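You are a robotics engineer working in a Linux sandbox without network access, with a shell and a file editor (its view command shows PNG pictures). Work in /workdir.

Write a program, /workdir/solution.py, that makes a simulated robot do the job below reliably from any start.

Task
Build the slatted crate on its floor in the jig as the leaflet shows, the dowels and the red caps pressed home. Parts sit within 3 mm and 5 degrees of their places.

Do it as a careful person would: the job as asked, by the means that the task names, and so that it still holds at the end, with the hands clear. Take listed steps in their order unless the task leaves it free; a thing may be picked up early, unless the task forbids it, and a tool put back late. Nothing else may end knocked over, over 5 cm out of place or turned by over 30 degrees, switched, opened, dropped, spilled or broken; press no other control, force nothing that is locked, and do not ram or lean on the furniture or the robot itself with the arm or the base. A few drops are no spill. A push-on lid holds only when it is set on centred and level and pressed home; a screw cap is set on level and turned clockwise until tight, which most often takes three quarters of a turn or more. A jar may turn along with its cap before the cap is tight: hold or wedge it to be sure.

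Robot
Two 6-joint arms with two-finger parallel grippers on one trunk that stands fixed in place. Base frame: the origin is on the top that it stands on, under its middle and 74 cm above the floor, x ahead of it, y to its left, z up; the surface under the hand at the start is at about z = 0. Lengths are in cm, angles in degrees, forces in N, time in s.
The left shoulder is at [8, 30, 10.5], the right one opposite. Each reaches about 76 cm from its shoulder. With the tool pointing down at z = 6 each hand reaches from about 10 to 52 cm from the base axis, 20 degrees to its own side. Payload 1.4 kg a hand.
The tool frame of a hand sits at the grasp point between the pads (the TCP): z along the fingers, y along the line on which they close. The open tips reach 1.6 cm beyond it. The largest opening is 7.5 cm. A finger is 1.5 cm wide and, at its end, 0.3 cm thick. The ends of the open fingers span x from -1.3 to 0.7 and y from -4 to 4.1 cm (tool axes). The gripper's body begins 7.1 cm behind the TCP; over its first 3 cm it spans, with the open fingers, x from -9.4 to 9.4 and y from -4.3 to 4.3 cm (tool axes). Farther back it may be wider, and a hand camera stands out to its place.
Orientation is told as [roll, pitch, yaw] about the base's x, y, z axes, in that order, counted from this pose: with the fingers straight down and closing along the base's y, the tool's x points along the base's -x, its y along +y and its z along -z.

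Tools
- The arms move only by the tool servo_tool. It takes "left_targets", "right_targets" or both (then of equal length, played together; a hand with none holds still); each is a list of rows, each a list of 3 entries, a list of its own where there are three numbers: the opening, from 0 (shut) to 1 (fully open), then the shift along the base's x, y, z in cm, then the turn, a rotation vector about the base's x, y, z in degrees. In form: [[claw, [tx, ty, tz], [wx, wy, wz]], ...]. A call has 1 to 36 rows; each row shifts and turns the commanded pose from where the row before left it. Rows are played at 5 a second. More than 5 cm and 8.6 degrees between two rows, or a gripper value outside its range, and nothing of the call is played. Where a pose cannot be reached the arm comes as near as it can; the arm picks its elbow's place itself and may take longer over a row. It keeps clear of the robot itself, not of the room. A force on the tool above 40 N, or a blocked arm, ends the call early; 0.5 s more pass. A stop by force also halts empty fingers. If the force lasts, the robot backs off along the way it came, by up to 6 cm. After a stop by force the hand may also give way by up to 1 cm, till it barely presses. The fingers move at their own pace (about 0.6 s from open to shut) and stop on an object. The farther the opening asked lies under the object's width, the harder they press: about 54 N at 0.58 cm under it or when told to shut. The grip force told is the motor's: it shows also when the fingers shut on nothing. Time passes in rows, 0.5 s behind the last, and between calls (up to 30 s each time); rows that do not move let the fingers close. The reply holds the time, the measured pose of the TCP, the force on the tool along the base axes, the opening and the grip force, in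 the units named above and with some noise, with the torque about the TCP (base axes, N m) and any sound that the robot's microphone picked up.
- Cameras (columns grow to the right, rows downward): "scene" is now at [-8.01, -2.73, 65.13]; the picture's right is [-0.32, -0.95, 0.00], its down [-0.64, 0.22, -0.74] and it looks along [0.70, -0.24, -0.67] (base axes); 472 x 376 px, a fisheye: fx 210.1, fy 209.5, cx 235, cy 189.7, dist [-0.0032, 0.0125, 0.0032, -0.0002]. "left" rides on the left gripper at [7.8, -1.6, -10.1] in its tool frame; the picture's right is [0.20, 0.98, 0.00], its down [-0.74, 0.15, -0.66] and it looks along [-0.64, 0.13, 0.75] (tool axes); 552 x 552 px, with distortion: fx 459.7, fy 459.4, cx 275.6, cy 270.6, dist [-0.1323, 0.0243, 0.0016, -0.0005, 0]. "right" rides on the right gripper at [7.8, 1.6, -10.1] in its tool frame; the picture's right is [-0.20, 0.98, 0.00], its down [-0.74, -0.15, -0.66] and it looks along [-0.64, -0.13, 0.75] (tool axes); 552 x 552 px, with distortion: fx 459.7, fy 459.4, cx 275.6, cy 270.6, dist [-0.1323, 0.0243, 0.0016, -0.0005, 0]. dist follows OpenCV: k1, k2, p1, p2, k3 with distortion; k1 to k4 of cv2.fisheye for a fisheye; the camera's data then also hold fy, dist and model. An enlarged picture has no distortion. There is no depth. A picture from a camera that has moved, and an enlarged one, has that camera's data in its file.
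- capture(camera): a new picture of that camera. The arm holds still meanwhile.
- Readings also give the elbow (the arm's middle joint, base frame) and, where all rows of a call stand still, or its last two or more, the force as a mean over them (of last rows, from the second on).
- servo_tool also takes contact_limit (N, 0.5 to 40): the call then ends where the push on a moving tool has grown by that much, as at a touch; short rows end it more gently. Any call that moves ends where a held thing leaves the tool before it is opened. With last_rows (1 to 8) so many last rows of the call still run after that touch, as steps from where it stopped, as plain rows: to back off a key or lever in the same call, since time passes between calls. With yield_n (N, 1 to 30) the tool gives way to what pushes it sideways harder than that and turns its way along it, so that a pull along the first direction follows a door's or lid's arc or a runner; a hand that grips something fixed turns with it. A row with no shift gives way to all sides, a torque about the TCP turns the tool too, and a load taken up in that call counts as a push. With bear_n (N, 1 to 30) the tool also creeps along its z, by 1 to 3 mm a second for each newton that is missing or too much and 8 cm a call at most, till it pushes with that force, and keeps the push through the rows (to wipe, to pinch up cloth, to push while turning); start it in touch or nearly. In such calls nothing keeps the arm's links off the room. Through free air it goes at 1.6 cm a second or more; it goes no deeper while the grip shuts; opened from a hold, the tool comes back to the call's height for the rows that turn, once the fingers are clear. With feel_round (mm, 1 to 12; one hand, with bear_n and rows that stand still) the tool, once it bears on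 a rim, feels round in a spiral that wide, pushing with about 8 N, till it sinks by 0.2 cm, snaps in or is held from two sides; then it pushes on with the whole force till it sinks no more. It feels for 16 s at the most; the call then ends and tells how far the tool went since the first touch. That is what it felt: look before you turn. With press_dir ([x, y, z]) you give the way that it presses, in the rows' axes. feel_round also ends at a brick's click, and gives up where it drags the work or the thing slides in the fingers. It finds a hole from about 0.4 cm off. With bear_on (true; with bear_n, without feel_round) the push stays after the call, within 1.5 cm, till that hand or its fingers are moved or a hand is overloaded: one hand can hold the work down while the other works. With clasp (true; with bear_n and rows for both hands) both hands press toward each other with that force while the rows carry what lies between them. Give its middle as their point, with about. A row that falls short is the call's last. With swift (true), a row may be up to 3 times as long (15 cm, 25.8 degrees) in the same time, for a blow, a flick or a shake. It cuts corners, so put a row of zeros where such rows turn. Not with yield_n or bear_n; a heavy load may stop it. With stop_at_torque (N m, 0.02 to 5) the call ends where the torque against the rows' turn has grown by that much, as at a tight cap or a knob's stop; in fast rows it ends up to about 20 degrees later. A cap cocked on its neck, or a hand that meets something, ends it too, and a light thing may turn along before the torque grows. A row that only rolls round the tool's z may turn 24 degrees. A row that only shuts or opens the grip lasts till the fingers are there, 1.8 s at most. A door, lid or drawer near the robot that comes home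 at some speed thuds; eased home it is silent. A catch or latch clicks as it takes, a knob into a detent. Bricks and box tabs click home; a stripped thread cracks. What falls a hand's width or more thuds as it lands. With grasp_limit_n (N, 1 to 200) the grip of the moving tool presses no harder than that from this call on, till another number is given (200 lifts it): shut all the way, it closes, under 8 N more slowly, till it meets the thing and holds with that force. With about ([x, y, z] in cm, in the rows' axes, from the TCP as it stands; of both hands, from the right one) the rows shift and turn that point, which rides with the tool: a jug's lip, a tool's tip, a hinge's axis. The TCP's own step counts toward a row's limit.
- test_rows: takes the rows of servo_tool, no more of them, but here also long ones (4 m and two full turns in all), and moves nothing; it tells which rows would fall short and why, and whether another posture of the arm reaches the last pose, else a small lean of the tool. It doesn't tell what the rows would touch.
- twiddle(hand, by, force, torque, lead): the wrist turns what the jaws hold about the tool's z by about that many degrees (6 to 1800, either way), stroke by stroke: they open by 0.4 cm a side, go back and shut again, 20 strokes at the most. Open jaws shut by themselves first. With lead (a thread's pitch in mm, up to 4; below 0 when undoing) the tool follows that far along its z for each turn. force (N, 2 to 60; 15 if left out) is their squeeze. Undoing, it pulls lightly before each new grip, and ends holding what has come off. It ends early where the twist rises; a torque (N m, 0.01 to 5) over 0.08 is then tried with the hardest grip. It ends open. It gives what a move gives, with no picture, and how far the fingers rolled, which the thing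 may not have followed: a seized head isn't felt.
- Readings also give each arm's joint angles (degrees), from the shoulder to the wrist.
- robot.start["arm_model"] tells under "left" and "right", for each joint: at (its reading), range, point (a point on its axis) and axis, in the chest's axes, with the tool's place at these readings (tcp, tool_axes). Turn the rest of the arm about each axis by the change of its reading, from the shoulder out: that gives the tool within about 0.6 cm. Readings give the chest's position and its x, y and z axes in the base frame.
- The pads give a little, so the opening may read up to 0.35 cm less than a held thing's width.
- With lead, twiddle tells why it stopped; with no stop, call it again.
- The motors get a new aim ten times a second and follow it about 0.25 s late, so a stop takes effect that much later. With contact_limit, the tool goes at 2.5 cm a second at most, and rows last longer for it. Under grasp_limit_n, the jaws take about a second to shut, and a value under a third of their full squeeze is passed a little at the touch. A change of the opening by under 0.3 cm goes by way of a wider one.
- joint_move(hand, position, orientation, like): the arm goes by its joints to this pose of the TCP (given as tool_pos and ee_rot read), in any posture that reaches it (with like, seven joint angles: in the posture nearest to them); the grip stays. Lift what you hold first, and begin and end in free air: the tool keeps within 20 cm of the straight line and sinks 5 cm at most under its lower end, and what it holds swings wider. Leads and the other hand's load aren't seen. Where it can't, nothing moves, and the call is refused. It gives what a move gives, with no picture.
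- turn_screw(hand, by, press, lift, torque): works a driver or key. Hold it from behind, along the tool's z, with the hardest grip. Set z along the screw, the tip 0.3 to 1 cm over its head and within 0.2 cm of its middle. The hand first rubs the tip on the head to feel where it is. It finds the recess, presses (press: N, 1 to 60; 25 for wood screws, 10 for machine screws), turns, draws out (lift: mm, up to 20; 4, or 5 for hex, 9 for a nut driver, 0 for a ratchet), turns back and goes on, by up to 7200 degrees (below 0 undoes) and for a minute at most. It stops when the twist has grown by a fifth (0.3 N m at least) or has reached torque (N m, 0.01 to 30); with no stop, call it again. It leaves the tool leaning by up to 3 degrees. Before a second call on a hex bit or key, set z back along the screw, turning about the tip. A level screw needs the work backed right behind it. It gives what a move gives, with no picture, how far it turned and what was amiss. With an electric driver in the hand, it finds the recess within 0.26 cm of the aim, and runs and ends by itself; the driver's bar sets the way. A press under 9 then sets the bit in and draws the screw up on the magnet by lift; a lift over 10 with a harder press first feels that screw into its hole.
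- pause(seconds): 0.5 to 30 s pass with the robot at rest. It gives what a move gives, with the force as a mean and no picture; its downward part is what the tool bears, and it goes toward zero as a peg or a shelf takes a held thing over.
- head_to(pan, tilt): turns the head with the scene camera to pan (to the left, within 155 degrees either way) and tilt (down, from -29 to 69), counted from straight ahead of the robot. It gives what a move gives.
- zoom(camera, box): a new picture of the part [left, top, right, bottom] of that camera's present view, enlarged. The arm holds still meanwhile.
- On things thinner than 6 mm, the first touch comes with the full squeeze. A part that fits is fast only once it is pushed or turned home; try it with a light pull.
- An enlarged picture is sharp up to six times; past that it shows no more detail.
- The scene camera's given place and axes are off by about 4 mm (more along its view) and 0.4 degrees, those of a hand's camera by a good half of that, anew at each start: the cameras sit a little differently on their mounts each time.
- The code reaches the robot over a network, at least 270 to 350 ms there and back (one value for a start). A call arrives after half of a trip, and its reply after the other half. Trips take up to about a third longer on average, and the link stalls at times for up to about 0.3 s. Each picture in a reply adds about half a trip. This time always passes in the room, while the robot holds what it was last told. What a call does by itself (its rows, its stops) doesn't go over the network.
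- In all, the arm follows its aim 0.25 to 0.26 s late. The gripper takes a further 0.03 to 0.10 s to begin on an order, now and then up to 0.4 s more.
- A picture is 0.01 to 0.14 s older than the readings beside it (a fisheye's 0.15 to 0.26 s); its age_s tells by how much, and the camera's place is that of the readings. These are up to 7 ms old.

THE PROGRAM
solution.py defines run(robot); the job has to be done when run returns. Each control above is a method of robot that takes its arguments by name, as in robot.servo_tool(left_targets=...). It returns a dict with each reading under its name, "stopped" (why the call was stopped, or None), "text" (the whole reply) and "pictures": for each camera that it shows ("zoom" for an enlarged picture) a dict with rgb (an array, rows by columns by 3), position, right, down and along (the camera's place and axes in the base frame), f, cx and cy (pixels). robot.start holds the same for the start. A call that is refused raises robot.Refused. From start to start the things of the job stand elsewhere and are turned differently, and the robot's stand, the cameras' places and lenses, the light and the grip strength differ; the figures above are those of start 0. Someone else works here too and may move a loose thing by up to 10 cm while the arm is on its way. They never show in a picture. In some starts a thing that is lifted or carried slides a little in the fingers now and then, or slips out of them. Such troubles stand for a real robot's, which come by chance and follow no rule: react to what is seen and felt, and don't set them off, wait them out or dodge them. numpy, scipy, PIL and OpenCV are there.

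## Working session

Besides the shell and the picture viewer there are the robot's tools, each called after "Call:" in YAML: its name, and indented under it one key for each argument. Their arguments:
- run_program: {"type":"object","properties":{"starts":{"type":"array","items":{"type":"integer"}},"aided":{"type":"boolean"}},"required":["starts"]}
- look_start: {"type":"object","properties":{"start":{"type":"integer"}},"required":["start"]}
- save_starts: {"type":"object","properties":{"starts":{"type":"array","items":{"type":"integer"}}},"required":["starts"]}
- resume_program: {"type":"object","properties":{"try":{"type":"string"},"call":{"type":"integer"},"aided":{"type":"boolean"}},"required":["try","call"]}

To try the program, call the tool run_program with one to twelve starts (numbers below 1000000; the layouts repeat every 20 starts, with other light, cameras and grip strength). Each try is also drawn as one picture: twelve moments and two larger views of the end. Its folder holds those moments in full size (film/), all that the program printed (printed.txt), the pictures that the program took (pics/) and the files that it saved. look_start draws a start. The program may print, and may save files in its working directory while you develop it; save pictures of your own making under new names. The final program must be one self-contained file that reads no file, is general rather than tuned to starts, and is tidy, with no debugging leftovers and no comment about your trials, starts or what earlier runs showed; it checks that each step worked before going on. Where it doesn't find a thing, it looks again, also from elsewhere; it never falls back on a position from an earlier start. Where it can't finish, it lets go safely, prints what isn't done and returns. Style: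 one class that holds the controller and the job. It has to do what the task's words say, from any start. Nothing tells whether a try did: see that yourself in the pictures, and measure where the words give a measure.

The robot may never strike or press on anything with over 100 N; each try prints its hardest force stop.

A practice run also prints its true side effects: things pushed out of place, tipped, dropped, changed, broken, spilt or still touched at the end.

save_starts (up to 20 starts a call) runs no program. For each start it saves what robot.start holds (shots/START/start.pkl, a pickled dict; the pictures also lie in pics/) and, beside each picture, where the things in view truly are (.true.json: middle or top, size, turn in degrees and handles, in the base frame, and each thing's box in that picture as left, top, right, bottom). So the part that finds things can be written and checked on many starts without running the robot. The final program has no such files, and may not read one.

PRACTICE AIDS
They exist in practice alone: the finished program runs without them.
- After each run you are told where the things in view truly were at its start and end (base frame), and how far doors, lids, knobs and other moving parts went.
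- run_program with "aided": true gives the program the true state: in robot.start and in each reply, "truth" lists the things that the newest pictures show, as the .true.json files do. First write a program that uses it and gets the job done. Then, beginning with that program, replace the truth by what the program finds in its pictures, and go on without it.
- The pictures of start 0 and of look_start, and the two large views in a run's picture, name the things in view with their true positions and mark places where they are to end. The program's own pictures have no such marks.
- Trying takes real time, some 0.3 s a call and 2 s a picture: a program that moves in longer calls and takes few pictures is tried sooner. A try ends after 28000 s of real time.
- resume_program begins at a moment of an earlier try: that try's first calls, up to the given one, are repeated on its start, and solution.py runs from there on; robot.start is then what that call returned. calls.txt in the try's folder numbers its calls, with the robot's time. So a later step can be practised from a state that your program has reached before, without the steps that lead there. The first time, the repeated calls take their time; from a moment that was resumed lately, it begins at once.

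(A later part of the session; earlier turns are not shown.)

```bash
cd /workdir; ls runs | tail -8; for s in 810 816 817 801; do echo == $s; grep " X \|SETBACK\|located" runs/037_start$s/log.txt | cut -c1-200 | head -40; done
```

```text
036_start814
036_start815
036_start816
036_start818
037_start801
037_start810
037_start816
037_start817
== 810
75 X tip handle
90 X tipped handle
97   located handle 89.6613234704717 [39.1 36.1  0.8] [ 1. -0.  0.] [-0. -0.  1.] 0.6104071929268213
105 X got handle
113 X tip cap
127 X tipped cap
134   located cap 35.205775505481796 [ 52.7 -43.    0.1] [ 1. -0.  0.] [-0. -0.  1.] 0.6254209534056783
145 X got cap
152 X tip short
166 X tipped short
170   located short 71.49357222015314 [ 55.5 -39.1   0.8] [-0.1 -1.   0. ] [-0.  0.  1.] 0.5426364622718373
184 X got short
191 X tip cap
202 SETBACK 'NoneType' object is not subscriptable @ tip
209 SETBACK the cap isn't where it was @ tip pick check_lying
216 SETBACK the cap isn't where it was @ tip pick check_lying
231 SETBACK 'NoneType' object is not subscriptable @ tip
246 SETBACK the cap isn't where it was @ tip pick check_lying
261 SETBACK 'NoneType' object is not subscriptable @ tip
270 SETBACK 'NoneType' object is not subscriptable @ tip
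== 816
89 X tip handle
104 X tipped handle
110   located handle 76.99880828895286 [56.3  5.8  0.8] [0. 1. 0.] [-0. -0.  1.] 0.6080647716153457
118 X got handle
125 X tip cap
140 X tipped cap
145   located cap 33.674828111164125 [55.4  9.4  0.1] [1. 0. 0.] [-0.  0.  1.] 0.7109139500240933
153 X got cap
160 X tip short
177 X tipped short
182   located short 88.99646550277467 [52.4 17.4  0.8] [-0.3 -0.9 -0. ] [-0.  0.  1.] 0.5903993182010056
192 X got short
199 X tip cap
216 X tipped cap
224   located cap 10.457875672675577 [ 29.3 -74.3   0.4] [-0.  0. -1.] [ 1. -0. -0.] -0.15894659708203684
224   located cap 6.103317581172109 [ 31.3 -74.5   0.4] [-0. -0. -1.] [-1. -0.  0.] -0.18614314133963217
224   located cap 5.235657294035328 [ 23.1 -56.9   0.6] [ 1.   0.  -0.1] [ 0.1 -0.1  1. ] 0.9920790264907648
224   located cap 5.235128180155844 [ 30.  -76.1   0.8] [-0.  0. -1.] [-0.  1.  0.] 0.1897249256789152
224   located cap 4.692443285851713 [ 29.9 -74.4   0.9] [ 0. -0. -1.] [ 0. -1.  0.] 0.2814477315462395
224   located cap 1.6318105692965503 [ 30.1 -74.8   1.8] [ 1.  0. -0.] [-0.  0. -1.] 0.27922771277009695
236 X got cap
243 X tip dowel
257 X tipped dowel
264   located cap 5.467751856315145 [ 23.1 -57.    0.6] [ 1.   0.  -0.1] [ 0.1 -0.1  1. ] 1.0066759658425999
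273   located dowel 79.836970475087 [58.1 -8.9  0.5] [-0. -0. -1.] [-1.  0.  0.] 0.6516454563003831
318 X fitted
== 817
80 X tip handle
100 SETBACK 'NoneType' object is not subscriptable @ tip
112 SETBACK the handle isn't where it was @ tip pick check_lying
118 SETBACK the handle isn't where it was @ tip pick check_lying
122 SETBACK the handle isn't where it was @ tip pick check_lying
126 SETBACK the handle isn't where it was @ tip pick check_lying
130 SETBACK the handle isn't where it was @ tip pick check_lying
134 SETBACK the handle isn't where it was @ tip pick check_lying
138 SETBACK the handle isn't where it was @ tip pick check_lying
138 X FAILED handle the handle isn't where it was
139 X tip cap
183 SETBACK 'NoneType' object is not subscriptable @ tip
193 SETBACK the cap isn't where it was @ tip pick check_lying
233 SETBACK the cap isn't where it was @ tip pick check_lying
243 SETBACK the cap isn't where it was @ tip pick check_lying
259 SETBACK the robot's own body is in the way @ tip pick
296 SETBACK the cap isn't where it was @ tip pick check_lying
311 SETBACK the cap isn't where it was @ tip pick check_lying
382 SETBACK the cap isn't where it was @ tip pick check_lying
382 X FAILED cap the cap isn't where it was
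383 X tip short
393 SETBACK 'NoneType' object is not subscriptable @ tip
412 X tipped short
420   located short 62.07883929296375 [18.6  6.9  0.8] [-0.4  0.9  0. ] [-0. -0.  1.] 0.5505759769757733
430   located handle 87.88348356527416 [ 4.  15.   0.8] [-0.6  0.8  0. ] [ 0. -0.  1.] 0.5329846449725577
438   located cap 34.261416049049515 [21.  28.6  0. ] [1. 0. 0.] [-0. -0.  1.] 0.598154244135781
443   located cap 33.688949073411145 [14.  21.3  0.1] [ 1. -0. -0.] [ 0. -0.  1.] 0.6340803421073818
454 X got short
461 X tip cap
473 SETBACK the cap isn't where it was @ tip pick check_lying
482 SETBACK the cap isn't where it was @ tip pick check_lying
497 SETBACK the cap isn't where it was @ tip pick check_lying
507 SETBACK the cap isn't where it was @ tip pick check_lying
529 X tipped cap
533   located cap 13.7384395274374 [19.1 36.3  1.5] [ 1. -0. -0.] [-0.  0. -1.] 0.006272215512374113
533   located cap 13.682679254271616 [19.1 36.3  0. ] [ 1. -0.  0.] [-0. -0.  1.] 0.592468430555156
540   located cap 29.898348365646864 [20.7  5.1  1.2] [-0.  0. -1.] [-0.1 -1.  -0. ] 0.5684790147948692
560 SETBACK the cap isn't where it was @ get fetch pick check_lying
564   located cap 13.798701093926026 [19.1 36.3 -0. ] [1. 0. 0.] [-0. -0.  1.] 0.5621173891688426
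581 SETBACK the cap isn't where it was @ get fetch pick check_lying
== 801
111 X tip handle
```

```bash
cd /workdir; cat e12.py; wc -l src/*; cat L.sh dg.sh
```

```text
def exp(self):
    def goal_of(place):
        shape, depth = SHAPES[place.kind], place.mouth - place.level
        return [(0,descent(T, depth + 1.2, max(depth - 2, 0.15))) for T in alike(shape, self.seat(place))]
    def tip(kind,angle,drop):
        arm=self.pick(self.plan_fetch(self.loose(kind))); thing=arm.load; H=inverse(thing.T); B=self.obstacles()
        S=self.bare_spots(SHAPES['long']); S=[S[k] for k in self.chance.permutation(len(S))]
        for c,spot in S:
            if c>0 or spot[0,3]<18: continue
            P=[spot@hinge(2,s)@hinge(0,a*DEG)@hinge(2,-heading(H[:3,0])) for s in (0,math.pi) for a in (angle,-angle)]
            P=[shifted(T,(drop-carry(T,thing.shape.hull)[:,2].min())*EZ-carry(T,middle_of(thing.shape))*[1,1,0]+spot[:3,3]) for T in P]
            pl=self.plan_place(arm,thing.shape,H,[(0,descent(T,4,0)) for T in P],B)
            if pl: break
        self.carry_to(arm,pl[1]); self.glide(arm,pl[1][1]@H); T=self.where(thing); arm.load=None; self.attach(thing,None,T,0,0); thing.missed=LOST
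        self.set_fingers(arm,4); tool=self.where(arm); self.glide(arm,shifted(tool,-5*tool[:3,2])); self.withdraw(arm)
    def get(place):
        self.find_lost(place); arm=self.fetch(place.kind,goal_of(place)); self.say('X got',place.kind); self.set_down(arm)
    self.persist(self.rake_out)
    for kind,angle,drop in (('handle',58,2.2),('cap',62,2.5),('short',66,2.5),('cap',75,5),('dowel',50,1)):
        place=next(p for p in self.todo if p.kind==kind)
        try:
            self.say('X tip',kind); self.persist(tip,kind,angle,drop); self.say('X tipped',kind)
            if kind=='dowel': self.persist(self.fit,place); self.say('X fitted')
            else: self.persist(get,place)
        except SETBACKS as e: self.say('X FAILED',kind,e); self.free_hands()
    raise KeyboardInterrupt
Dev.assemble=exp
   353 src/a_geo.py
   138 src/b_parts.py
   163 src/c_vis.py
   299 src/d_map.py
   160 src/e_grips.py
   296 src/k_model.py
   209 src/l_move.py
   279 src/m_look.py
   381 src/n_handle.py
   163 src/o_mend.py
   367 src/p_job.py
    93 src/z_dev.py
  2901 total
# L.sh RUN from to [maxlines] ; V=1 shows views
awk -v a=$2 -v b=$3 '$1>=a && $1<=b' runs/$1/log.txt | grep -v "in reach\|would fall" | sed 's/np.float64//g' | if [ -n "$V" ]; then cat; else grep -v "  v [0-9]"; fi | cut -c1-${W:-150} | head -${4:-40}
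for f in runs/$1_*/log.txt; do echo "$(echo $f | cut -c6-17) snaps $(grep -c 'heard:.*snap' $f) pops $(grep -c 'heard:.*pop' $f) $(grep '  square' $f | cut -c8-140 | tr '\n' ' ')"; grep SETBACK $f | sed 's/; the commanded pose.*one)//; s/(the readings are from after the stop)//; s/ follow play//' | head -${2:-6} | cut -c1-210; done
```

```bash
cd /workdir; cat src/n_handle.py
```

```text
    # ------------------------------------------------------------ picking up and putting down
    # A goal lists the tracks that would do for a part, each with its cost. A track is a list of the part's poses.

    def way_out(self, arm, T, moves, gap, balls):
        """The first of these moves (inward, up, tilt) that takes the tool clear from a pose; the pose it ends in."""
        inward = unit((FOOT[arm.hand] - T[:3, 3]) * [1, 1, 0])
        for margin, (back, up, tilt) in itertools.product((1.1, 0.3), moves):
            end = pose(turn(np.cross(EZ, inward) * tilt * DEG) @ T[:3, :3], T[:3, 3] + back * inward + up * EZ)
            if self.posture(arm, end, [gap], balls, margin) is not None and all(
                    self.posture(arm, U, [gap], balls, 0.15) is not None for U in straight(T, end, 1.2)[:-1]):
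                return end
        return None

    def plan_pick(self, arm, thing, hold, scene, limit):
        """The cheapest way, under a limit, for an arm to get this hold on a thing where it lies; or None."""
        shape, lying, options = thing.shape, self.where(thing), []
        for cost, T in grasps(shape, lying, hold, scene.leans):
            q = self.posture(arm, T, [], None)
            if q is not None:
                options.append((cost + strain(arm, q) / 2 + self.dislike(arm, q), T, q))
        width = width_in(shape, hold)
        racked = shape.name == "dowel" and not is_fallen(shape, lying)
        lifts = [(0, RACK_TOP + 0.8 - lying[2, 3], 0)] if racked else APPROACHES
        for cost, T, q in sorted(options, key=lambda entry: entry[0]):
            if cost >= limit or self.room(arm, q, width, scene.others) < 0.25:
                continue
            skew, roll = np.abs(T[:3, 1] @ lying[:3, :3])[::2] * bool(shape.reach)
            for gap in [7.0] if skew > 0.1 else [3.6] if 0.07 < roll < 0.5 else max(width, 2.4) + np.array([2, 1.2]):
                if self.room(arm, q, gap, scene.all) >= 0.25:
                    above = self.way_out(arm, T, APPROACHES, gap, scene.all)
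                    lift = None if above is None else self.way_out(arm, T, lifts, width, scene.others)
                    if lift is not None and all(self.allows(arm, U, gap, scene.spare) for U in (T, above, lift)):
                        return Record(cost=cost, arm=arm, thing=thing, gap=gap, above=above, lift=lift, grasp=T)
        return None

    def dislike(self, arm, q):
        """The cost of a posture that is like those in which the arm has had a setback."""
        return sum(2.0 for other in arm.shunned if size(q - other) < 14 * DEG)

    def plan_place(self, arm, shape, hold, goal, balls, margin=1.0):
        """The goal's best track for an arm with this hold, with its cost; or None."""
        options, width = [], width_in(shape, hold)
        for cost, track in goal:
            postures = list(itertools.takewhile(lambda q: q is not None and joint_room(arm, q) > 3 * DEG * margin,
                                                (joints_for(arm, T @ hold) for T in track)))
            if len(postures) == len(track):
                cramp = max(0.0, 8 - elbow_room((track @ hold)[:, :3, 3]).min()) / 2
                options.append((cost + cramp + max(strain(arm, q) + self.dislike(arm, q) for q in postures),
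                                track, postures))
        for cost, track, postures in sorted(options, key=lambda entry: entry[0]):
            if all(self.room(arm, q, width + extra, balls) > 0.3 * margin for q in postures for extra in (0, 1)):
                return cost, track
        return None

    def plan_fetch(self, things, goal=None, last_resort=False):
        """The cheapest pick of one of these things; with a goal, one whose hold also serves there."""
        best, least = None, np.inf
        leans, spare = (ALL_LEANS, 0.0) if last_resort else (SLIGHT_LEANS if goal else STEEP_LEANS, 0.7)
        for thing in things:
            scene = Record(all=self.obstacles(), others=self.obstacles(thing), leans=leans, spare=spare)
            lying = self.where(thing)
            for (cost, hold), arm in itertools.product(holds(thing.shape, lying), self.arms.values()):
                if size(lying[:3, 3] - FOOT[arm.hand]) > 76 or cost >= least or goal and is_sideways(hold):
                    continue
                place = self.plan_place(arm, thing.shape, hold, goal, scene.others) if goal else (0.0,)
                if place is not None and cost + place[0] < least:
                    pick = self.plan_pick(arm, thing, hold, scene, least - cost - place[0])
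                    if pick is not None:
                        pick.cost += cost + place[0]
                        best, least = pick, pick.cost
        return best

    def loosen_lying(self, thing, shift, angle):
        """Admits that a thing may have leant over where it is stuck in, or slid on what it lies on."""
        R = self.where(thing)[:3, :3]
        propped = np.abs(R[2]).max() < math.cos(2 * DEG)
        if thing.parent is not None:
            self.loosen(thing, (shift / 5, shift / 5, 0), (angle, angle, 0))
        else:
            self.loosen(thing, shift * (EX + EY + propped * EZ), angle * (EZ + propped * (EX + EY)), axes=R.T)

    def check_lying(self, arm, thing, planned, *others):
        """Sees that a thing is still about where a pick was planned; returns the change of its pose."""
        view = self.hand_view(arm)
        self.study(view, thing, *others)
        self.loosen_lying(thing, 0.15, DEG)
        seen = self.sight(view, thing, 0.35)
        if not seen:
            self.loosen_lying(thing, 0.6, 3 * DEG)
            seen = self.sight(view, thing, 0.4) or self.sight(self.scene_view(planned[:3, 3], 15), thing, 0.4)
        spine = carry(self.where(thing), np.outer(np.arange(1.5 - thing.shape.reach, thing.shape.reach - 1, 0.5), EX))
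        hollow = seen and len(seen.marks) < 45 and len(arm.shunned) < 2 and shows_table(view, spine) > 2
        if not thing.fitted and (hollow or not seen):
            thing.missed = LOST
            raise RuntimeError(f"the {thing.shape.label} isn't where it was")
        if size((self.where(thing) - planned)[:3, 3]) > 1.0 or size((self.where(thing) - planned)[:3, 0]) > 0.1:
            raise RuntimeError(f"the {thing.shape.label} has moved")
        return self.where(thing) @ inverse(planned)

    def pick(self, plan):
        """Looks at the thing on the way down and grips it; lifts a loose one and sees how it lies in the fingers."""
        arm, thing = plan.arm, plan.thing
        planned = self.where(thing)
        self.attempt = arm, joints_for(arm, plan.grasp)
        self.make_way(arm, [joints_for(arm, T) for T in (plan.above, plan.grasp, plan.lift)])
        if not all(self.allows(arm, T, plan.gap) for T in (plan.grasp, plan.above, plan.lift)):
            raise RuntimeError("the robot's own body is in the way")
        self.travel(arm, joints_for(arm, plan.above), plan.gap)
        change = self.check_lying(arm, thing, planned)
        self.glide(arm, change @ straight(plan.grasp, plan.above, 0.5)[5])
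        change = self.check_lying(arm, thing, planned, *self.things)
        self.glide(arm, change @ plan.grasp)
        self.settle(arm, EZ, carry(change @ plan.grasp, EZ), 0.07 if thing.parent else 0.12)
        self.grip(arm, thing)
        if not thing.fitted:
            if self.is_in_the_way(thing):
                self.raise_load(arm)
            else:
                self.glide(arm, shifted(change @ plan.lift, self.draw_out(arm)), 0.8)
            self.check_load(arm)
        return arm

    def draw_out(self, arm):
        """Slides the load sideways if it reaches under the raised plate of an arm's foot; returns that shift."""
        if clearance(placed(arm.load.shape.solid, self.where(arm.load)), stand_balls()) > 0.3:
            return ORIGIN
        T, balls = shifted(self.where(arm), 0.8 * EZ), self.obstacles()

        def worth(shift):
            q = joints_for(arm, shifted(T, shift))
            return -9 if q is None else min(self.room(arm, q, arm.gap, balls, arm.load), 0.8) - size(shift) / 20

        shift = max((length * way for length in (1, 2, 3, 4) for way in circle(12)), key=worth)
        self.say("  draw out", shift, worth(shift))  #DEV
        self.glide(arm, shifted(T, shift), 0.5, learn=0)
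        return shift

    def grip(self, arm, thing):
        """Shuts the fingers on a thing, which centres it between the pads and squares it, but for a bar's roll."""
        shape = thing.shape
        arm.width = width_in(shape, inverse(self.where(thing)) @ self.where(arm))
        self.set_fingers(arm, 0.0)
        if abs(arm.gap + 0.12 - arm.width) > 0.3:
            self.set_fingers(arm, 0.0)
        if abs(arm.gap + 0.12 - arm.width) > 0.3:
            thing.missed = LOST
            raise RuntimeError(f"the fingers didn't close on the {shape.label}")
        tool = self.where(arm)
        T = inverse(tool) @ self.where(thing)
        across = unit(EY - T[:3, 2] * T[1, 2])
        if shape.reach or abs(T[1, 2]) > 0.7:
            across = max((*T[:3, 1:3].T, *-T[:3, 1:3].T), key=lambda axis: axis[1])
        axis = np.cross(across, EY)
        pivot = EZ + across * ((carry(T, middle_of(shape)) - EZ) @ across)
        swing = unit(axis) * math.asin(size(axis))
        roll = swing @ T[:3, 0] if shape.reach else 0.0
        R = turn(swing - 0.6 * roll * T[:3, 0])
        self.attach(thing, arm, tool @ pose(R, pivot * [1, 0, 1] - R @ pivot) @ T, 0.03 + abs(roll) / 3, 0.7 * DEG)
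        self.loosen(thing, 0, 0.35 * roll * EX)
        arm.load, arm.doubts, thing.missed = thing, 2 * (abs(roll) > 9 * DEG), 0
        self.loosen_load(arm, 0.12, 1.5 * DEG)

    def loosen_load(self, arm, shift, angle, skew=0.07):
        """A held thing can slide along the pads and turn about the line between them; askew, it turns any way."""
        T = arm.load.T
        skew += 4 * min(abs(T[1, 2]), size(T[1, :2]))
        self.loosen(arm.load, (shift, 0.003, shift), (angle * skew, angle, angle * skew),
                    axes=T[:3, :3].T, pivot=carry(inverse(T), 0.7 * EZ))

    def check_load(self, arm):
        """Makes sure that the hand still has its load and finds its pose in the fingers; returns the picture."""
        thing = arm.load
        if arm.gap < arm.width - 0.5:
            raise RuntimeError(f"the {thing.shape.label} slipped out of the fingers")
        view = self.hand_view(arm)
        self.loosen_load(arm, 0.03, 0.4 * DEG)
        if self.sight(view, thing, 0.33) is False:
            self.find_in_hand(arm, self.outside_views(arm) + [view])
        return view

    def outside_views(self, arm):
        """Pictures of a hand's load and what is under it, by the other hand if it is out and by the scene camera."""
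        other, point, work = self.arms[OTHER[arm.hand]], self.where(arm.load)[:3, 3], self.on_floor(5 * EZ)
        views = [] if self.is_parked(other) else [self.hand_view(other)]
        return views + [self.scene_view(point + (work - point) / max(3, size(work - point) / 5), 15)]

    def find_in_hand(self, arm, views):
        """Finds by these pictures how a load lies that may have slid or turned far in the fingers."""
        thing = arm.load

        def suppose(change):
            if change is not None:
                angle, slide = change
                thing.T = hinge(1, angle * DEG, EZ) @ shifted(thing.T, -EZ) @ pose(p=slide * EX)
                self.loosen(thing, 0.06, (0.3 + 4 * EX * bool(thing.shape.reach)) * DEG, anew=True)
                self.loosen_load(arm, 0.5, 3 * DEG, 0.5)

        turns = {(angle, 0): 0.33 + abs(angle) / 700 for angle in range(-54, 55, 6)}
        slides = {(angle, share * thing.shape.reach): 0.4 for angle in (-8, 0, 8) for share in np.linspace(-1, 1, 14)}
        if not any(self.adopt_likeliest(thing, views, suppose, {None: 0.2, **hurdles}) for hurdles in (turns, slides)):
            raise RuntimeError(f"the {thing.shape.label} lies askew in the fingers")

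    def carry_to(self, arm, track):
        """Takes the load to the start of a track, with the other arm out of the way of all of it."""
        postures = [joints_for(arm, T @ inverse(arm.load.T)) for T in track]
        self.attempt = arm, postures[0]
        self.make_way(arm, postures)
        self.travel(arm, postures[0])

    def release(self, arm, parent, T, shift, angle):
        """Opens the fingers a little, and draws them out if one is under the load. That is then expected at T."""
        thing, arm.load, tool = arm.load, None, self.where(arm)
        self.attach(thing, parent, T, shift, angle)
        self.set_fingers(arm, arm.width + 1.0)
        if abs(tool[2, 1]) > 0.4:
            self.glide(arm, shifted(tool, -3.8 * tool[:3, 2]), 0.5, learn=0)

    def withdraw(self, arm):
        """Opens the fingers as far as there is room and takes the hand straight out from the work."""
        balls, q, T = self.obstacles(), self.true_joints(arm), self.where(arm)
        gap = max((arm.opening, 3.8, 4.6), key=lambda gap: round(self.room(arm, q, gap, balls), 1) + gap / 100)
        if gap > arm.opening + 0.3:
            self.set_fingers(arm, gap)
        out = self.way_out(arm, T, APPROACHES, arm.opening, balls)
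        if out is None:
            out = tool_pose(arm, q + DETOURS[0])
        self.make_way(arm, [joints_for(arm, out)])
        self.glide(arm, out, 1.2, learn=0)

    def fetch(self, kind, goal):
        """Gets a part of this kind in hand, held so that it can go to the goal, by way of the table if need be."""
        for _ in range(5):
            arm = next((arm for arm in self.arms.values() if arm.load), None)
            if arm is None:
                parts = self.loose(kind)
                parts = [part for part in parts if self.is_in_the_way(part)] or parts
                plan = self.plan_fetch(parts, goal) or self.plan_fetch(parts)
                plan = plan or self.plan_fetch(parts, last_resort=True)
                if plan is None:
                    self.drag_nearer(parts)
                    raise RuntimeError(f"no {SHAPES[kind].label} was within reach")
                arm = self.pick(plan)
            wanted, hold = arm.load.shape.name == kind, inverse(arm.load.T)
            sound = wanted and (arm.doubts < 2 or kind == "dowel") and not is_sideways(hold)
            if sound and self.plan_place(arm, SHAPES[kind], hold, goal, self.obstacles(), 0.4):
                return arm
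            self.set_down(arm, goal if wanted else None)
        raise RuntimeError(f"no hold on the {SHAPES[kind].label} serves")

    def bare_spots(self, shape):
        """Places and headings on the bare table at which a part can lie with room round it."""
        balls, half = self.obstacles(), np.ptp(shape.hull, axis=0).max() / 2 - 1.2
        taken = KDTree(np.r_[balls[balls[:, 2] < 8, :2], self.unsafe[:, :2]])
        line, spots, found = np.outer(np.linspace(-half, half, 9), EX), lattice((9, -66, 0), (54, 66, 0), 3.0), []
        spots = spots[np.minimum(*(size(spots - foot) for foot in FOOT.values())) > 19]
        for yaw in np.arange(0, 180, 22.5 if half > 1 else 180) * DEG:
            room = taken.query((spots[:, None] + carry(hinge(2, yaw), line))[..., :2])[0].min(1)
            found += [(max(0.0, 5.5 - r), hinge(2, yaw, p)) for p, r in zip(spots, room) if r > 3.4]
        return found

    def plan_set_down(self, arm, goal):
        """A pose in which to let go of the load, and the one it will lie in, fit to be picked for the goal."""
        thing, shape, balls = arm.load, arm.load.shape, self.obstacles()
        taker = self.nearest_arms(goal[0][1][-1][:3, 3])[0] if goal else arm
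        held, best, tried = thing.T, None, 0
        tipped = letting_go(shape, inverse(held))

        def rank(entry):
            mine, theirs = (entry[1][:3, 3] - FOOT[one.hand] for one in (arm, taker))
            radial = abs(unit(theirs) @ entry[1][:3, 0])
            return 3 * entry[0] + abs(size(theirs) - 34) + abs(size(mine) - 36) / 2 - 6 * radial

        for _, spot in sorted(self.bare_spots(shape), key=rank):
            poses = [T @ tipped for T in alike(SHAPES["cap" if shape.name == "cap" else "long"], spot)]
            place = self.plan_place(arm, shape, inverse(held), [(0.0, descent(T, 4.5, 0.3)) for T in poses], balls)
            if place is None:
                continue
            T = shifted(place[1][-1], -0.3 * EZ)
            middle = carry(T, middle_of(shape)) * [1, 1, 0]
            lying = T if is_fallen(shape, tipped) else upright(T, middle - shape.hull[:, 2].min() * EZ)
            thing.parent, thing.T, arm.load = None, lying, None
            try:
                plan = goal and self.plan_fetch([thing], goal)
            finally:
                thing.parent, thing.T, arm.load = arm, held, thing
            cost, tried = plan.cost if plan else 99, tried + 1
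            best = (cost, T, lying) if best is None or cost < best[0] else best
            if goal is None or best[0] < 2 + tried / 3 or tried > 30:
                break
        if best is None:
            raise RuntimeError(f"there is no room to put the {shape.label} down")
        return best[1:]

    def set_down(self, arm, goal=None):
        """Lays the load on the table. One that is held sideways is tipped so that it falls upright."""
        thing = arm.load
        spot, lying = self.plan_set_down(arm, goal)
        self.carry_to(arm, descent(spot, 4.5, 0.3))
        self.study(self.check_load(arm), thing)
        self.glide(arm, shifted(spot, 0.08 * EZ) @ inverse(thing.T), 0.8, learn=0)
        if is_sideways(inverse(thing.T)):
            pivot = min(carry(spot, thing.shape.hull), key=lambda corner: corner[2])
            swing = pose(turn(unit(np.cross(spot[:3, 2], EZ)) * 12 * DEG), pivot)
            with suppress(RuntimeError):
                self.glide(arm, swing @ shifted(self.where(arm), -pivot), 0.6, learn=0)
        self.release(arm, None, lying, 0.01, 0.002)
        self.loosen_lying(thing, *((1.0, 8 * DEG) if spot[2, 2] < 0.99 else (0.3, 2 * DEG)))
        self.withdraw(arm)
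        self.study(self.hand_view(arm))

    def set_down_loads(self):
        for arm in self.arms.values():
            if arm.load:
                self.set_down(arm)

    def strokes(self, shape, cap):
        """The goal of a slat that is to push a cap away from an arm's foot, to where there is room to grip it."""
        start, balls, goal = self.where(cap)[:3, 3] * [1, 1, 0], self.obstacles(cap), []
        balls = balls[size(balls[:, :3] - start) < 45]
        taken = KDTree(np.r_[balls[balls[:, 2] < 8, :2], self.unsafe[:, :2]])
        for way in circle(24):
            path = start + np.outer(np.arange(1, 18), way)
            room = taken.query(path[:, :2])[0]
            passable = np.logical_and.accumulate(room > min(2.2, taken.query(start[:2])[0] - 0.05))
            costs = np.arange(len(path)) / 8 + (5 - room).clip(0) + (3.5 - elbow_room(path)).clip(0)
            costs[~passable | (room < 2.7) | (elbow_room(path) < 0.4)] = np.inf
            for side, tilt, overhang in RAKES if costs.min() < np.inf else ():
                track = stroke(shape, start, path[costs.argmin()], side, tilt * DEG, overhang)
                gap = min(clearance(placed(shape.solid, T), balls) for T in track[:2] + straight(track[1], track[-2]))
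                if gap > 0.4:
                    cost = costs.min() + (tilt / 18) ** 2 + 1 / gap + 1.5 / overhang
                    goal += [(cost, [T @ hinge(2, spin) for T in track]) for spin in (0, math.pi)]
        return sorted(goal, key=lambda entry: entry[0])[:120]

    def plan_rake(self):
        """A cap that lies too close to an arm's foot, the strokes that free it, and the pick of a slat for them."""
        for cap, kind in itertools.product(self.loose("cap"), ("long", "green", "short")):
            if elbow_room(self.where(cap)[:3, 3]) < 0 and self.loose(kind):
                goal = self.strokes(SHAPES[kind], cap)
                plan = goal and self.plan_fetch(self.loose(kind), goal)
                if plan:
                    return cap, goal, plan
        return None

    def rake(self, cap, goal, plan):
        """Pushes a cap with a slat, lays the slat down, and sees where the cap has got to."""
        arm = self.pick(plan)
        slat, start = arm.load, self.where(cap)
        balls = self.obstacles()
        places = filter(None, (self.plan_place(arm, slat.shape, inverse(slat.T), [way], balls, 0.4) for way in goal))
        for cost, track in sorted(places, key=lambda place: place[0]):
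            if all(self.allows(arm, T @ inverse(slat.T), arm.width, 0.3) for T in track[:3]):
                break
        else:
            raise RuntimeError(f"the {slat.shape.label} is held badly for pushing a cap")
        self.say("  rake", cost, start[:3, 3], track[1][:3, 3], track[-2][:3, 3], track[1][:3, 0] * 10)  #DEV
        self.carry_to(arm, track)
        self.loosen_load(arm, 0.1, DEG)
        self.study(self.check_load(arm), slat)
        self.study(self.scene_view(track[1][:3, 3], 18))
        cap.missed = LOST
        for T in (track[1], track[-2], track[-1]):
            self.glide(arm, T @ inverse(slat.T), 0.5)
        push = (track[-2] - track[1])[:3, 3]
        self.attach(cap, None, shifted(start, push - 0.9 * unit(push)), 0.01, 0.002)
        self.loosen_lying(cap, 0.8, 0.0)
        arm.shunned.append(self.attempt[1])
        self.set_down(arm)
        if self.post(arm, cap.T[:3, 3] + lattice((-2, -2, 1), (2, 2, 1), 2), (18, 24, 32), (45, 60, 75)):
            self.study(self.hand_view(arm))

    def rake_out(self):
        """Gets the caps away from the arms' feet while there is a slat to do it with."""
        for _ in range(6):
            self.set_down_loads()
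            self.find_lost(self.todo[-1])
            work = self.plan_rake()
            if work is None:
                return
            self.rake(*work)
```

```bash
cd /workdir; V=1 W=190 sh L.sh 037_start817 80 126 70
```

```text
80     v 80 s s1:83 s2:84 s4:85 s5:85 d17:35X124 d18:64 d19:43 d20:40/10 | d17[0,-2,0] d18[0,0,0] d19[0,1,0] d20[-1,1,0]
80 X tip handle
87 pick left handle [ 4.7 13.6  0.8] cost 0.4 gap 4.4 at [-0.3  0.   1.3] pitch/roll [15. -0.] q [ 92. -24. 147.  45.  97.  33.]
93     v 93 l s1:70 s2:77 s4:79 s5:72 d17:73 | d17[0,-2,0] d18[0,0,0] d19[0,1,0] d20[-1,1,0]
95     v 95 l  | d17[0,-2,0] d18[0,0,0] d19[0,1,0] d20[-1,1,0]
97   draw out [-1.  0.  0.] 0.75
100 SETBACK 'NoneType' object is not subscriptable @ tip
104 pick left handle [ 3.8 14.8  7.6] cost 0.2 gap 4.4 at [-0.2  0.   1.2] pitch/roll [15.1  3.6] q [ 92. -33. 135.  63.  94.  33.]
109     v 109 l s1:75 s2:78 s4:81 s5:77 c12:70 d17:83 d18:77 | d17[0,-2,0] d18[0,0,0] d19[-1,1,0] d20[-1,1,0]
112 SETBACK the handle isn't where it was @ tip pick check_lying
114 pick left handle [ 3.7 14.7 14. ] cost 0.2 gap 4.4 at [-0.2  0.   1.2] pitch/roll [10.4  3.4] q [ 89. -27. 118.  78.  91.  30.]
117     v 117 l s1:72 s2:79 s4:80 s5:78 c12:81 d18:77 | d17[0,-2,0] d18[-1,0,0] d19[-1,1,0] d20[-1,1,0]
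118 SETBACK the handle isn't where it was @ tip pick check_lying
119 pick left handle [ 3.8 16.3 19.1] cost 0.9 gap 4.4 at [ 1.7 -0.   1.3] pitch/roll [25.3 11.2] q [ 83. -38. 112.  78.  89.  26.]
121     v 121 l s1:75/14 s2:79 s4:82 s5:76 d18:66 d19:39X30 d20:49 | d17[0,-2,0] d18[-1,0,0] d19[-1,1,0] d20[-1,1,0]
122 SETBACK the handle isn't where it was @ tip pick check_lying
123 pick left handle [ 5.2 16.4 24.6] cost 0.6 gap 4.4 at [-0.3  0.   1.3] pitch/roll [40.  17.5] q [ 77. -51. 108.  78.  86.  23.]
125     v 125 l s1:51 s2:75 s4:68/9 s5:78 d18:58 d19:50 d20:71 | d17[0,-2,0] d18[-1,0,0] d19[-1,1,0] d20[-1,1,0]
126 SETBACK the handle isn't where it was @ tip pick check_lying
```

```bash
cd /workdir; W=190 sh L.sh 037_start817 520 776 60; cat src/o_mend.py
```

```text
529 X tipped cap
529 locate cap [19.1 36.3  0. ]
533   located cap 13.7384395274374 [19.1 36.3  1.5] [ 1. -0. -0.] [-0.  0. -1.] 0.006272215512374113
533   located cap 13.682679254271616 [19.1 36.3  0. ] [ 1. -0.  0.] [-0. -0.  1.] 0.592468430555156
533 locate cap [26.6  5.1  5.9]
540   located cap 29.898348365646864 [20.7  5.1  1.2] [-0.  0. -1.] [-0.1 -1.  -0. ] 0.5684790147948692
554    slow plan_fetch 6
554 pick left cap [19.1 36.3  0. ] cost 0.7 gap 4.4 at [-0.2  0.1  2.2] pitch/roll [15.  -0.1] q [-22. -29. 149.  49.  99.  32.]
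560 SETBACK the cap isn't where it was @ get fetch pick check_lying
560 locate cap [19.1 36.3  0. ]
564   located cap 13.798701093926026 [19.1 36.3 -0. ] [1. 0. 0.] [-0. -0.  1.] 0.5621173891688426
574    slow plan_fetch 6
574 pick left cap [19.1 36.3  0. ] cost 0.8 gap 4.4 at [0.  0.3 2.2] pitch/roll [15.  -0.1] q [-24. -28. 148.  52.  79. -52.]
581 SETBACK the cap isn't where it was @ get fetch pick check_lying
581 locate cap [19.1 36.3  0. ]
585   located cap 12.879308305588037 [19.1 36.3  0. ] [1. 0. 0.] [-0. -0.  1.] 0.5987806595756173
593    slow plan_fetch 5
593 pick left cap [19.  36.3  0. ] cost 0.8 gap 4.4 at [-0.2  0.1  2.2] pitch/roll [15.1 -0. ] q [-22. -28. 149.  51. 101.  46.]
599 SETBACK the cap isn't where it was @ get fetch pick check_lying
599 locate cap [19.  36.3  0. ]
603   located cap 12.34692436033542 [19.1 36.3  1.5] [ 1.  0. -0.] [-0.  0. -1.] 0.018312200608362805
603   located cap 12.060848514422986 [19.1 36.3  0. ] [ 1. -0.  0.] [-0. -0.  1.] 0.5932637838651589
609    slow plan_fetch 5
609 pick left cap [19.  36.3  0. ] cost 0.9 gap 4.4 at [0.  0.3 2.2] pitch/roll [15.  -0.1] q [-24. -27. 148.  54.  77. -67.]
616 SETBACK the cap isn't where it was @ get fetch pick check_lying
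616 locate cap [19.  36.3  0. ]
620   located cap 5.993344810838587 [18.5 37.   0.6] [ 0. -0. -1.] [ 0.7 -0.7  0.1] 0.01835742335107582
627   located cap 23.74101445386098 [19.1 36.3  0. ] [ 1. -0.  0.] [-0. -0.  1.] 0.5881042829605438
636    slow plan_fetch 6
636 pick left cap [19.1 36.3  0. ] cost 0.9 gap 4.4 at [-0.3  0.   2.2] pitch/roll [15.1 -0.1] q [-21. -26. 147.  54. 104.  68.]
644 SETBACK the cap isn't where it was @ get fetch pick check_lying
644 locate cap [19.1 36.3  0. ]
648   located cap 14.739288556097074 [19.  36.3  0. ] [ 1. -0. -0.] [0. 0. 1.] 0.6151815195049074
654    slow plan_fetch 4
654 pick left cap [19.1 36.3  0. ] cost 1.0 gap 4.4 at [-0.2 -0.2  2.2] pitch/roll [15. -0.] q [-24. -25. 147.  58.  76. -85.]
659 SETBACK the cap isn't where it was @ get fetch pick check_lying
659 locate cap [19.  36.3  0. ]
663   located cap 13.449489817942126 [19.1 36.3 -0. ] [ 1. -0.  0.] [-0. -0.  1.] 0.5697803909015694
667 pick left cap [19.1 36.3  0. ] cost 1.0 gap 4.4 at [-0.1 -0.2  2.2] pitch/roll [15.  0.] q [-21. -23. 146.  61. 105. 101.]
671 SETBACK the cap isn't where it was @ get fetch pick check_lying
671 locate cap [19.1 36.3  0. ]
675   located cap 12.826229366131884 [19.  36.3  0. ] [1. 0. 0.] [-0. -0.  1.] 0.60333225569491
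680    slow plan_fetch 4
680 pick left cap [19.  36.3  0. ] cost 1.0 gap 4.4 at [-0.   0.2  2.1] pitch/roll [10.  -0.1] q [-20. -24. 147.  51.  84. -36.]
686 SETBACK the cap isn't where it was @ get fetch pick check_lying
686 X FAILED cap the cap isn't where it was
686 X tip dowel
686 pick right dowel [ 38.7 -10.9   0.6] cost 0.1 gap 4.4 at [0.  0.  8.2] pitch/roll [10.6 -0.8] q [31. 20. 88. 62. 88. -0.]
700 X tipped dowel
700 fit [('dowel', [0], -1.6)] === t 1022.6 real 1056
700 locate dowel [ 58.7 -21.    1.2]
708   located dowel 37.056520999493635 [ 58.3 -22.8   0.5] [ 0.1  0.  -1. ] [-1.  -0.2 -0.1] -0.4988182461797399
710   located dowel 97.28525727620901 [ 58.2 -22.8   0.5] [-0.  0. -1.] [-1.  -0.2  0. ] 0.6251139325325048
710 locate cap [19.  36.3  0. ]
722   located cap 25.599048575463488 [19.1 36.3  0. ] [ 1. -0.  0.] [-0. -0.  1.] 0.5820801654228337
722 pick left dowel [ 23.9 -11.3   0.6] cost 0.4 gap 3.5999999999999996 at [0.  0.  8.2] pitch/roll [11.4  0.2] q [65. 44. 52. 73. 90.  7.]
748     v load [(0.74), (0.62)]
748 insert left
754   settled [1.2 0.3 0.9]
757     v load [(0.65), (0.68)]
    # ------------------------------------------------------------ mending what went wrong

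    def free_hands(self):
        """Takes both hands clear of the work. A part that is started in its place stays there; another stays held."""
        for arm in self.arms.values():
            thing = arm.load
            if thing and thing.fitted:
                self.leave(arm)
            elif thing and arm.gap < arm.width - 0.5:
                print(f"A {thing.shape.label} slipped from the {arm.hand} hand.")
                self.attach(thing, None, self.where(thing), 0, 0)
                arm.load, thing.missed, thing.sockets = None, LOST, {}
            elif thing:
                arm.doubts += 1
                self.raise_load(arm)
                continue
            if arm.opening == 0:
                self.set_fingers(arm, arm.gap + 1.0)
            if self.room(arm, self.true_joints(arm), arm.gap, self.obstacles()) < 0.9:
                self.withdraw(arm)

    def check_crate(self):
        """Makes sure that the crate stands where it stood, if need be with the empty hands out of the view."""
        for _ in range(2):
            view = self.scene_view(self.on_floor(6 * EZ), 16)
            seen = [self.sight(view, part, 0.35) for part in self.things if part.fitted]
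            if seen.count(False) < 2 + 3 * sum(map(bool, seen)):
                return
            for arm in self.arms.values():
                if not arm.load:
                    self.park(arm)
        raise RuntimeError("the crate has left its place in the jig")

    def raise_load(self, arm):
        """Lifts the load straight up until it is clear of everything."""
        balls, path = self.obstacles(), [self.true_joints(arm)]
        while self.room(arm, path[-1], arm.gap, balls, arm.load) < 0.7 and len(path) < 32:
            q = joints_for(arm, shifted(self.where(arm), 0.4 * len(path) * EZ))
            if q is None:
                break
            path.append(eased(arm, q))
        self.follow(arm, path, learn=0)
        sockets, arm.load.sockets = arm.load.sockets, {}
        self.disturb(sockets.values(), 1.5 * DEG)

    def plan_drag(self, arm, bar, end):
        """The cost and the tool's track for drawing a bar toward an arm with the shut fingertips in one hole."""
        hole, balls = carry(self.where(bar), (end * bar.shape.reach, 0, SLAT_THICK / 2 - 0.3)), self.obstacles(bar)
        taken = KDTree(np.r_[balls[balls[:, 2] < 4, :2], self.unsafe[:, :2]])
        outward, options = heading(hole - FOOT[arm.hand]), []
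        for aside, length, pitch in itertools.product(range(-45, 46, 15), (10, 7, 5), (10, 20, 30, 36, 41, 45, 48)):
            way = -length * hinge(2, outward + aside * DEG)[:3, 0]
            swept = np.linspace(hole + np.outer(np.linspace(0.3, 1.2, 8), way), self.where(bar)[:3, 3] + way / 3, 5)
            room = taken.query(swept[..., :2])[0].min()
            T = aimed(ORIGIN, outward, pitch * DEG)
            T = shifted(T, hole - carry(T, (0.65, 0, 1.65)))
            track = [shifted(T, shift) for shift in (1.8 * EZ, ORIGIN, way / 2, way, way + 3 * EZ)]
            shoved = max(0.0, -end * unit(way) @ self.where(bar)[:3, 0])
            options.append((abs(aside) / 40 + pitch / 30 - length / 4 + 3 * shoved + max(0.0, 3.5 - room), track))
        for cost, track in sorted(options, key=lambda entry: entry[0]):
            if all(self.posture(arm, T, [0.0], balls) is not None for T in track):
                return cost, track
        return np.inf, None

    def drag_nearer(self, parts):
        """Draws a bar that no grasp reaches over the table, after which it has to be looked for."""
        bars = [part for part in parts if part.shape.reach and not is_fallen(part.shape, self.where(part))]
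        plans = [(*self.plan_drag(arm, bar, end), arm, bar)
                 for bar, arm, end in itertools.product(bars, self.arms.values(), (1, -1))]
        _, track, arm, bar = min(plans, key=lambda plan: plan[0], default=[None] * 4)
        if track is not None:
            self.say("drag", arm.hand, track[1][:3, 3], track[-2][:3, 3], joints_for(arm, track[1]) / DEG)  #DEV
            self.make_way(arm, [joints_for(arm, T) for T in track])
            self.travel(arm, joints_for(arm, track[0]), 0.0)
            change = self.check_lying(arm, bar, self.where(bar))
            bar.missed = LOST
            for T in track[1:]:
                self.glide(arm, change @ T, 0.5, learn=0)

    def find_lost(self, place):
        """Looks for each part that isn't where it was; for one that this place can't do without, all over the table."""
        for thing in [thing for thing in self.things if thing.missed >= LOST]:
            self.lost.append(Record(kind=thing.shape.name, last=self.where(thing), searches=0))
            if thing.fitted:
                self.unassign(thing)
            self.forget(thing)
        for lost in self.lost:
            if lost.searches < 2 or lost.kind == place.kind and not (place.part or self.loose(place.kind)):
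                around = [lost.last] * 3 + [pose(p=(28, y, 0)) for y in (0, 45, -45)]
                lost.searches += 1
                if self.locate(lost.kind, around[lost.searches % 6 - 1], 12 + 6 * min(lost.searches, 3)):
                    self.lost = [other for other in self.lost if other is not lost]
        for part in self.loose(place.kind):
            if not (place.part or part.parent) and self.is_started(place, part):
                self.attach(part, self.floor, self.where(part), 0.1, DEG)
                self.assign(place, part)

    def is_in_the_way(self, part):
        """Whether a loose part reaches over the crate's floor."""
        points = carry(inverse(self.floor.T) @ self.where(part), part.shape.balls[:, :3])
        return (np.abs(points[:, :2]) < (8.5, 12.5)).all(1).any()

    def locate(self, kind, last, spread):
        """Finds a part again near its last known pose, however it lies now, by pictures from several sides."""
        centre, clutter = last[:3, 3] * [1, 1, 0], self.clutter
        covered = KDTree(np.r_[self.unsafe[:, :2], clutter[:, :2]])
        self.clutter = np.r_[clutter, balls_at(centre + lattice((-20, -20, 3), (20, 20, 3), 4), 2.8)]
        try:
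            for arm in self.arms.values():
                self.park(arm)
            views = [self.study(self.scene_view(centre, spread + 8))]
            guesses = self.guess_poses(kind, centre, spread, views, covered)
            for attempt in range(6):
                aim = guesses[attempt // 2 % len(guesses)][0][:3, 3] if guesses and attempt % 3 != 1 else centre
                arms = [arm for arm in self.nearest_arms(aim) if not arm.load]
                arm = arms[attempt // 3 % len(arms)]
                self.park(self.arms[OTHER[arm.hand]])
                area = aim * [1, 1, 0] + lattice((-10, -10, 2), (10, 10, 2), 5)
                if self.post(arm, area, (26, 33, 42), (40, 55, 70), heading(aim - views[-1].T[:3, 3]) + attempt / 3):
                    views.append(self.study(self.hand_view(arm)))
                    guesses = self.guess_poses(kind, centre, spread, views, covered)
                    if self.enter_best(kind, sum(guesses, [last]), views):
                        return True
            return False
        finally:
            self.clutter = clutter

    def guess_poses(self, kind, centre, spread, views, covered):
        """Sets of poses in which a part would explain holes, or patches of its colour, that nothing known explains."""
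        shape, solids, chart = SHAPES[kind], self.solids(0.2), new_chart()
        for view in views:
            add_to_chart(chart, view, [solids])
        flat = [[T] for name, T in chart_bars(chart, {kind}) + chart_caps(chart)
                if name == kind and size(T[:3, 3] - centre) < spread and covered.query(T[:2, 3])[0] > 0.7]
        low = centre + (-spread - 8, -spread - 8, 0.5)
        points = low + 0.5 * np.stack(np.mgrid[:4 * spread + 32, :4 * spread + 32, :28], -1)
        from_furniture = KDTree(self.furniture[:, :2]).query(points[:, :, 0, :2])[0][..., None]
        in_reach = points[..., 2] < np.maximum(4.2, 22 - 1.5 * from_furniture)
        votes = np.full(in_reach.shape, -2.0 * len(views))
        votes[in_reach] = sum(colour_votes(view, shape.colour, points[in_reach], solids, covered) for view in views)
        votes -= points[..., 2] / 30
        return flat[:2] + [poses_along(shape, low + 0.5 * middle, axis) for middle, axis in likely_axes(votes, shape)]

    def enter_best(self, kind, guesses, views):
        """Enters a part at the guess whose outline fits best in the newest hand picture and the scene's."""
        shape, trials = SHAPES[kind], []
        for T in guesses:
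            with self.supposing():
                thing = self.new_thing(kind, T, 0.4, (9 * DEG, 2.5 * DEG, 2.5 * DEG) if shape.reach else 4 * DEG)
                fits = [self.sight(view, thing, 0.4) for view in (views[-1], views[0])]
            if fits[0] and fits[1] is not False and (fits[1] or len(views) > 2):
                trials.append((sum((fit.hits - 0.45).sum() for fit in fits if fit), thing.T))
        for worth, T in sorted(trials, key=lambda trial: -trial[0]):
            gap = clearance(self.solids(0.0), carry_balls(T, shape.balls))
            self.say("  located", kind, worth, T[:3, 3], T[:3, 0], T[:3, 2], gap)  #DEV
            rests = -1.05 < gap < 1.0 or kind == "dowel" and gap < 0 and abs(T[2, 2]) > 0.99
            if worth > (18 if shape.reach else 7) and rests and carry(T, shape.hull)[:, 2].min() > -0.33:
                thing = self.new_thing(kind, tidied(shape, T), 0.15, DEG)
                self.sight(views[-1], thing)
                self.sight(views[0], thing)
                return True
        return False
```

```bash
cd /workdir; W=170 sh L.sh 037_start816 199 275 30; ls runs/037_start816 | head -30
```

```text
199 X tip cap
199 pick right cap [29.9  6.1  0. ] cost 0.2 gap 4.4 at [ 0.  -0.2  2.1] pitch/roll [10.  0.] q [ 58.  38.  77.  56.  86. -17.]
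216 X tipped cap
216 locate cap [ 19.  -56.9   6.1]
224   located cap 10.457875672675577 [ 29.3 -74.3   0.4] [-0.  0. -1.] [ 1. -0. -0.] -0.15894659708203684
224   located cap 6.103317581172109 [ 31.3 -74.5   0.4] [-0. -0. -1.] [-1. -0.  0.] -0.18614314133963217
224   located cap 5.235657294035328 [ 23.1 -56.9   0.6] [ 1.   0.  -0.1] [ 0.1 -0.1  1. ] 0.9920790264907648
224   located cap 5.235128180155844 [ 30.  -76.1   0.8] [-0.  0. -1.] [-0.  1.  0.] 0.1897249256789152
224   located cap 4.692443285851713 [ 29.9 -74.4   0.9] [ 0. -0. -1.] [ 0. -1.  0.] 0.2814477315462395
224   located cap 1.6318105692965503 [ 30.1 -74.8   1.8] [ 1.  0. -0.] [-0.  0. -1.] 0.27922771277009695
227 pick left cap [50.9 51.1  0. ] cost 1.2 gap 3.5999999999999996 at [-0.3 -0.   2.2] pitch/roll [20.  0.] q [-26.  47.  62.  53.  82. -25.]
236 X got cap
236 set_down left
243 X tip dowel
243 pick left dowel [23.8 -0.9  0.6] cost 0.0 gap 3.5999999999999996 at [-0.   0.   8.2] pitch/roll [ 9.7 -0.2] q [59. 21. 88. 62. 90. -1.]
257 X tipped dowel
257 fit [('dowel', [0], -1.6)] === t 621.9 real 658
257 locate cap [ 19.  -56.9   6.1]
264   located cap 5.467751856315145 [ 23.1 -57.    0.6] [ 1.   0.  -0.1] [ 0.1 -0.1  1. ] 1.0066759658425999
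267 locate dowel [58.7 -9.   1.3]
273   located dowel 79.836970475087 [58.1 -8.9  0.5] [-0. -0. -1.] [-1.  0.  0.] 0.6516454563003831
273 pick left dowel [28.8 -0.8  0.6] cost 0.3 gap 3.5999999999999996 at [0.  0.  8.2] pitch/roll [ 9.5 -0.2] q [53. 27. 79. 65. 89. -7.]
calls.txt
film
film.png
log.pkl
log.txt
moves.pkl
pics
printed.txt
solution.py
state257.pkl
views.pkl
```

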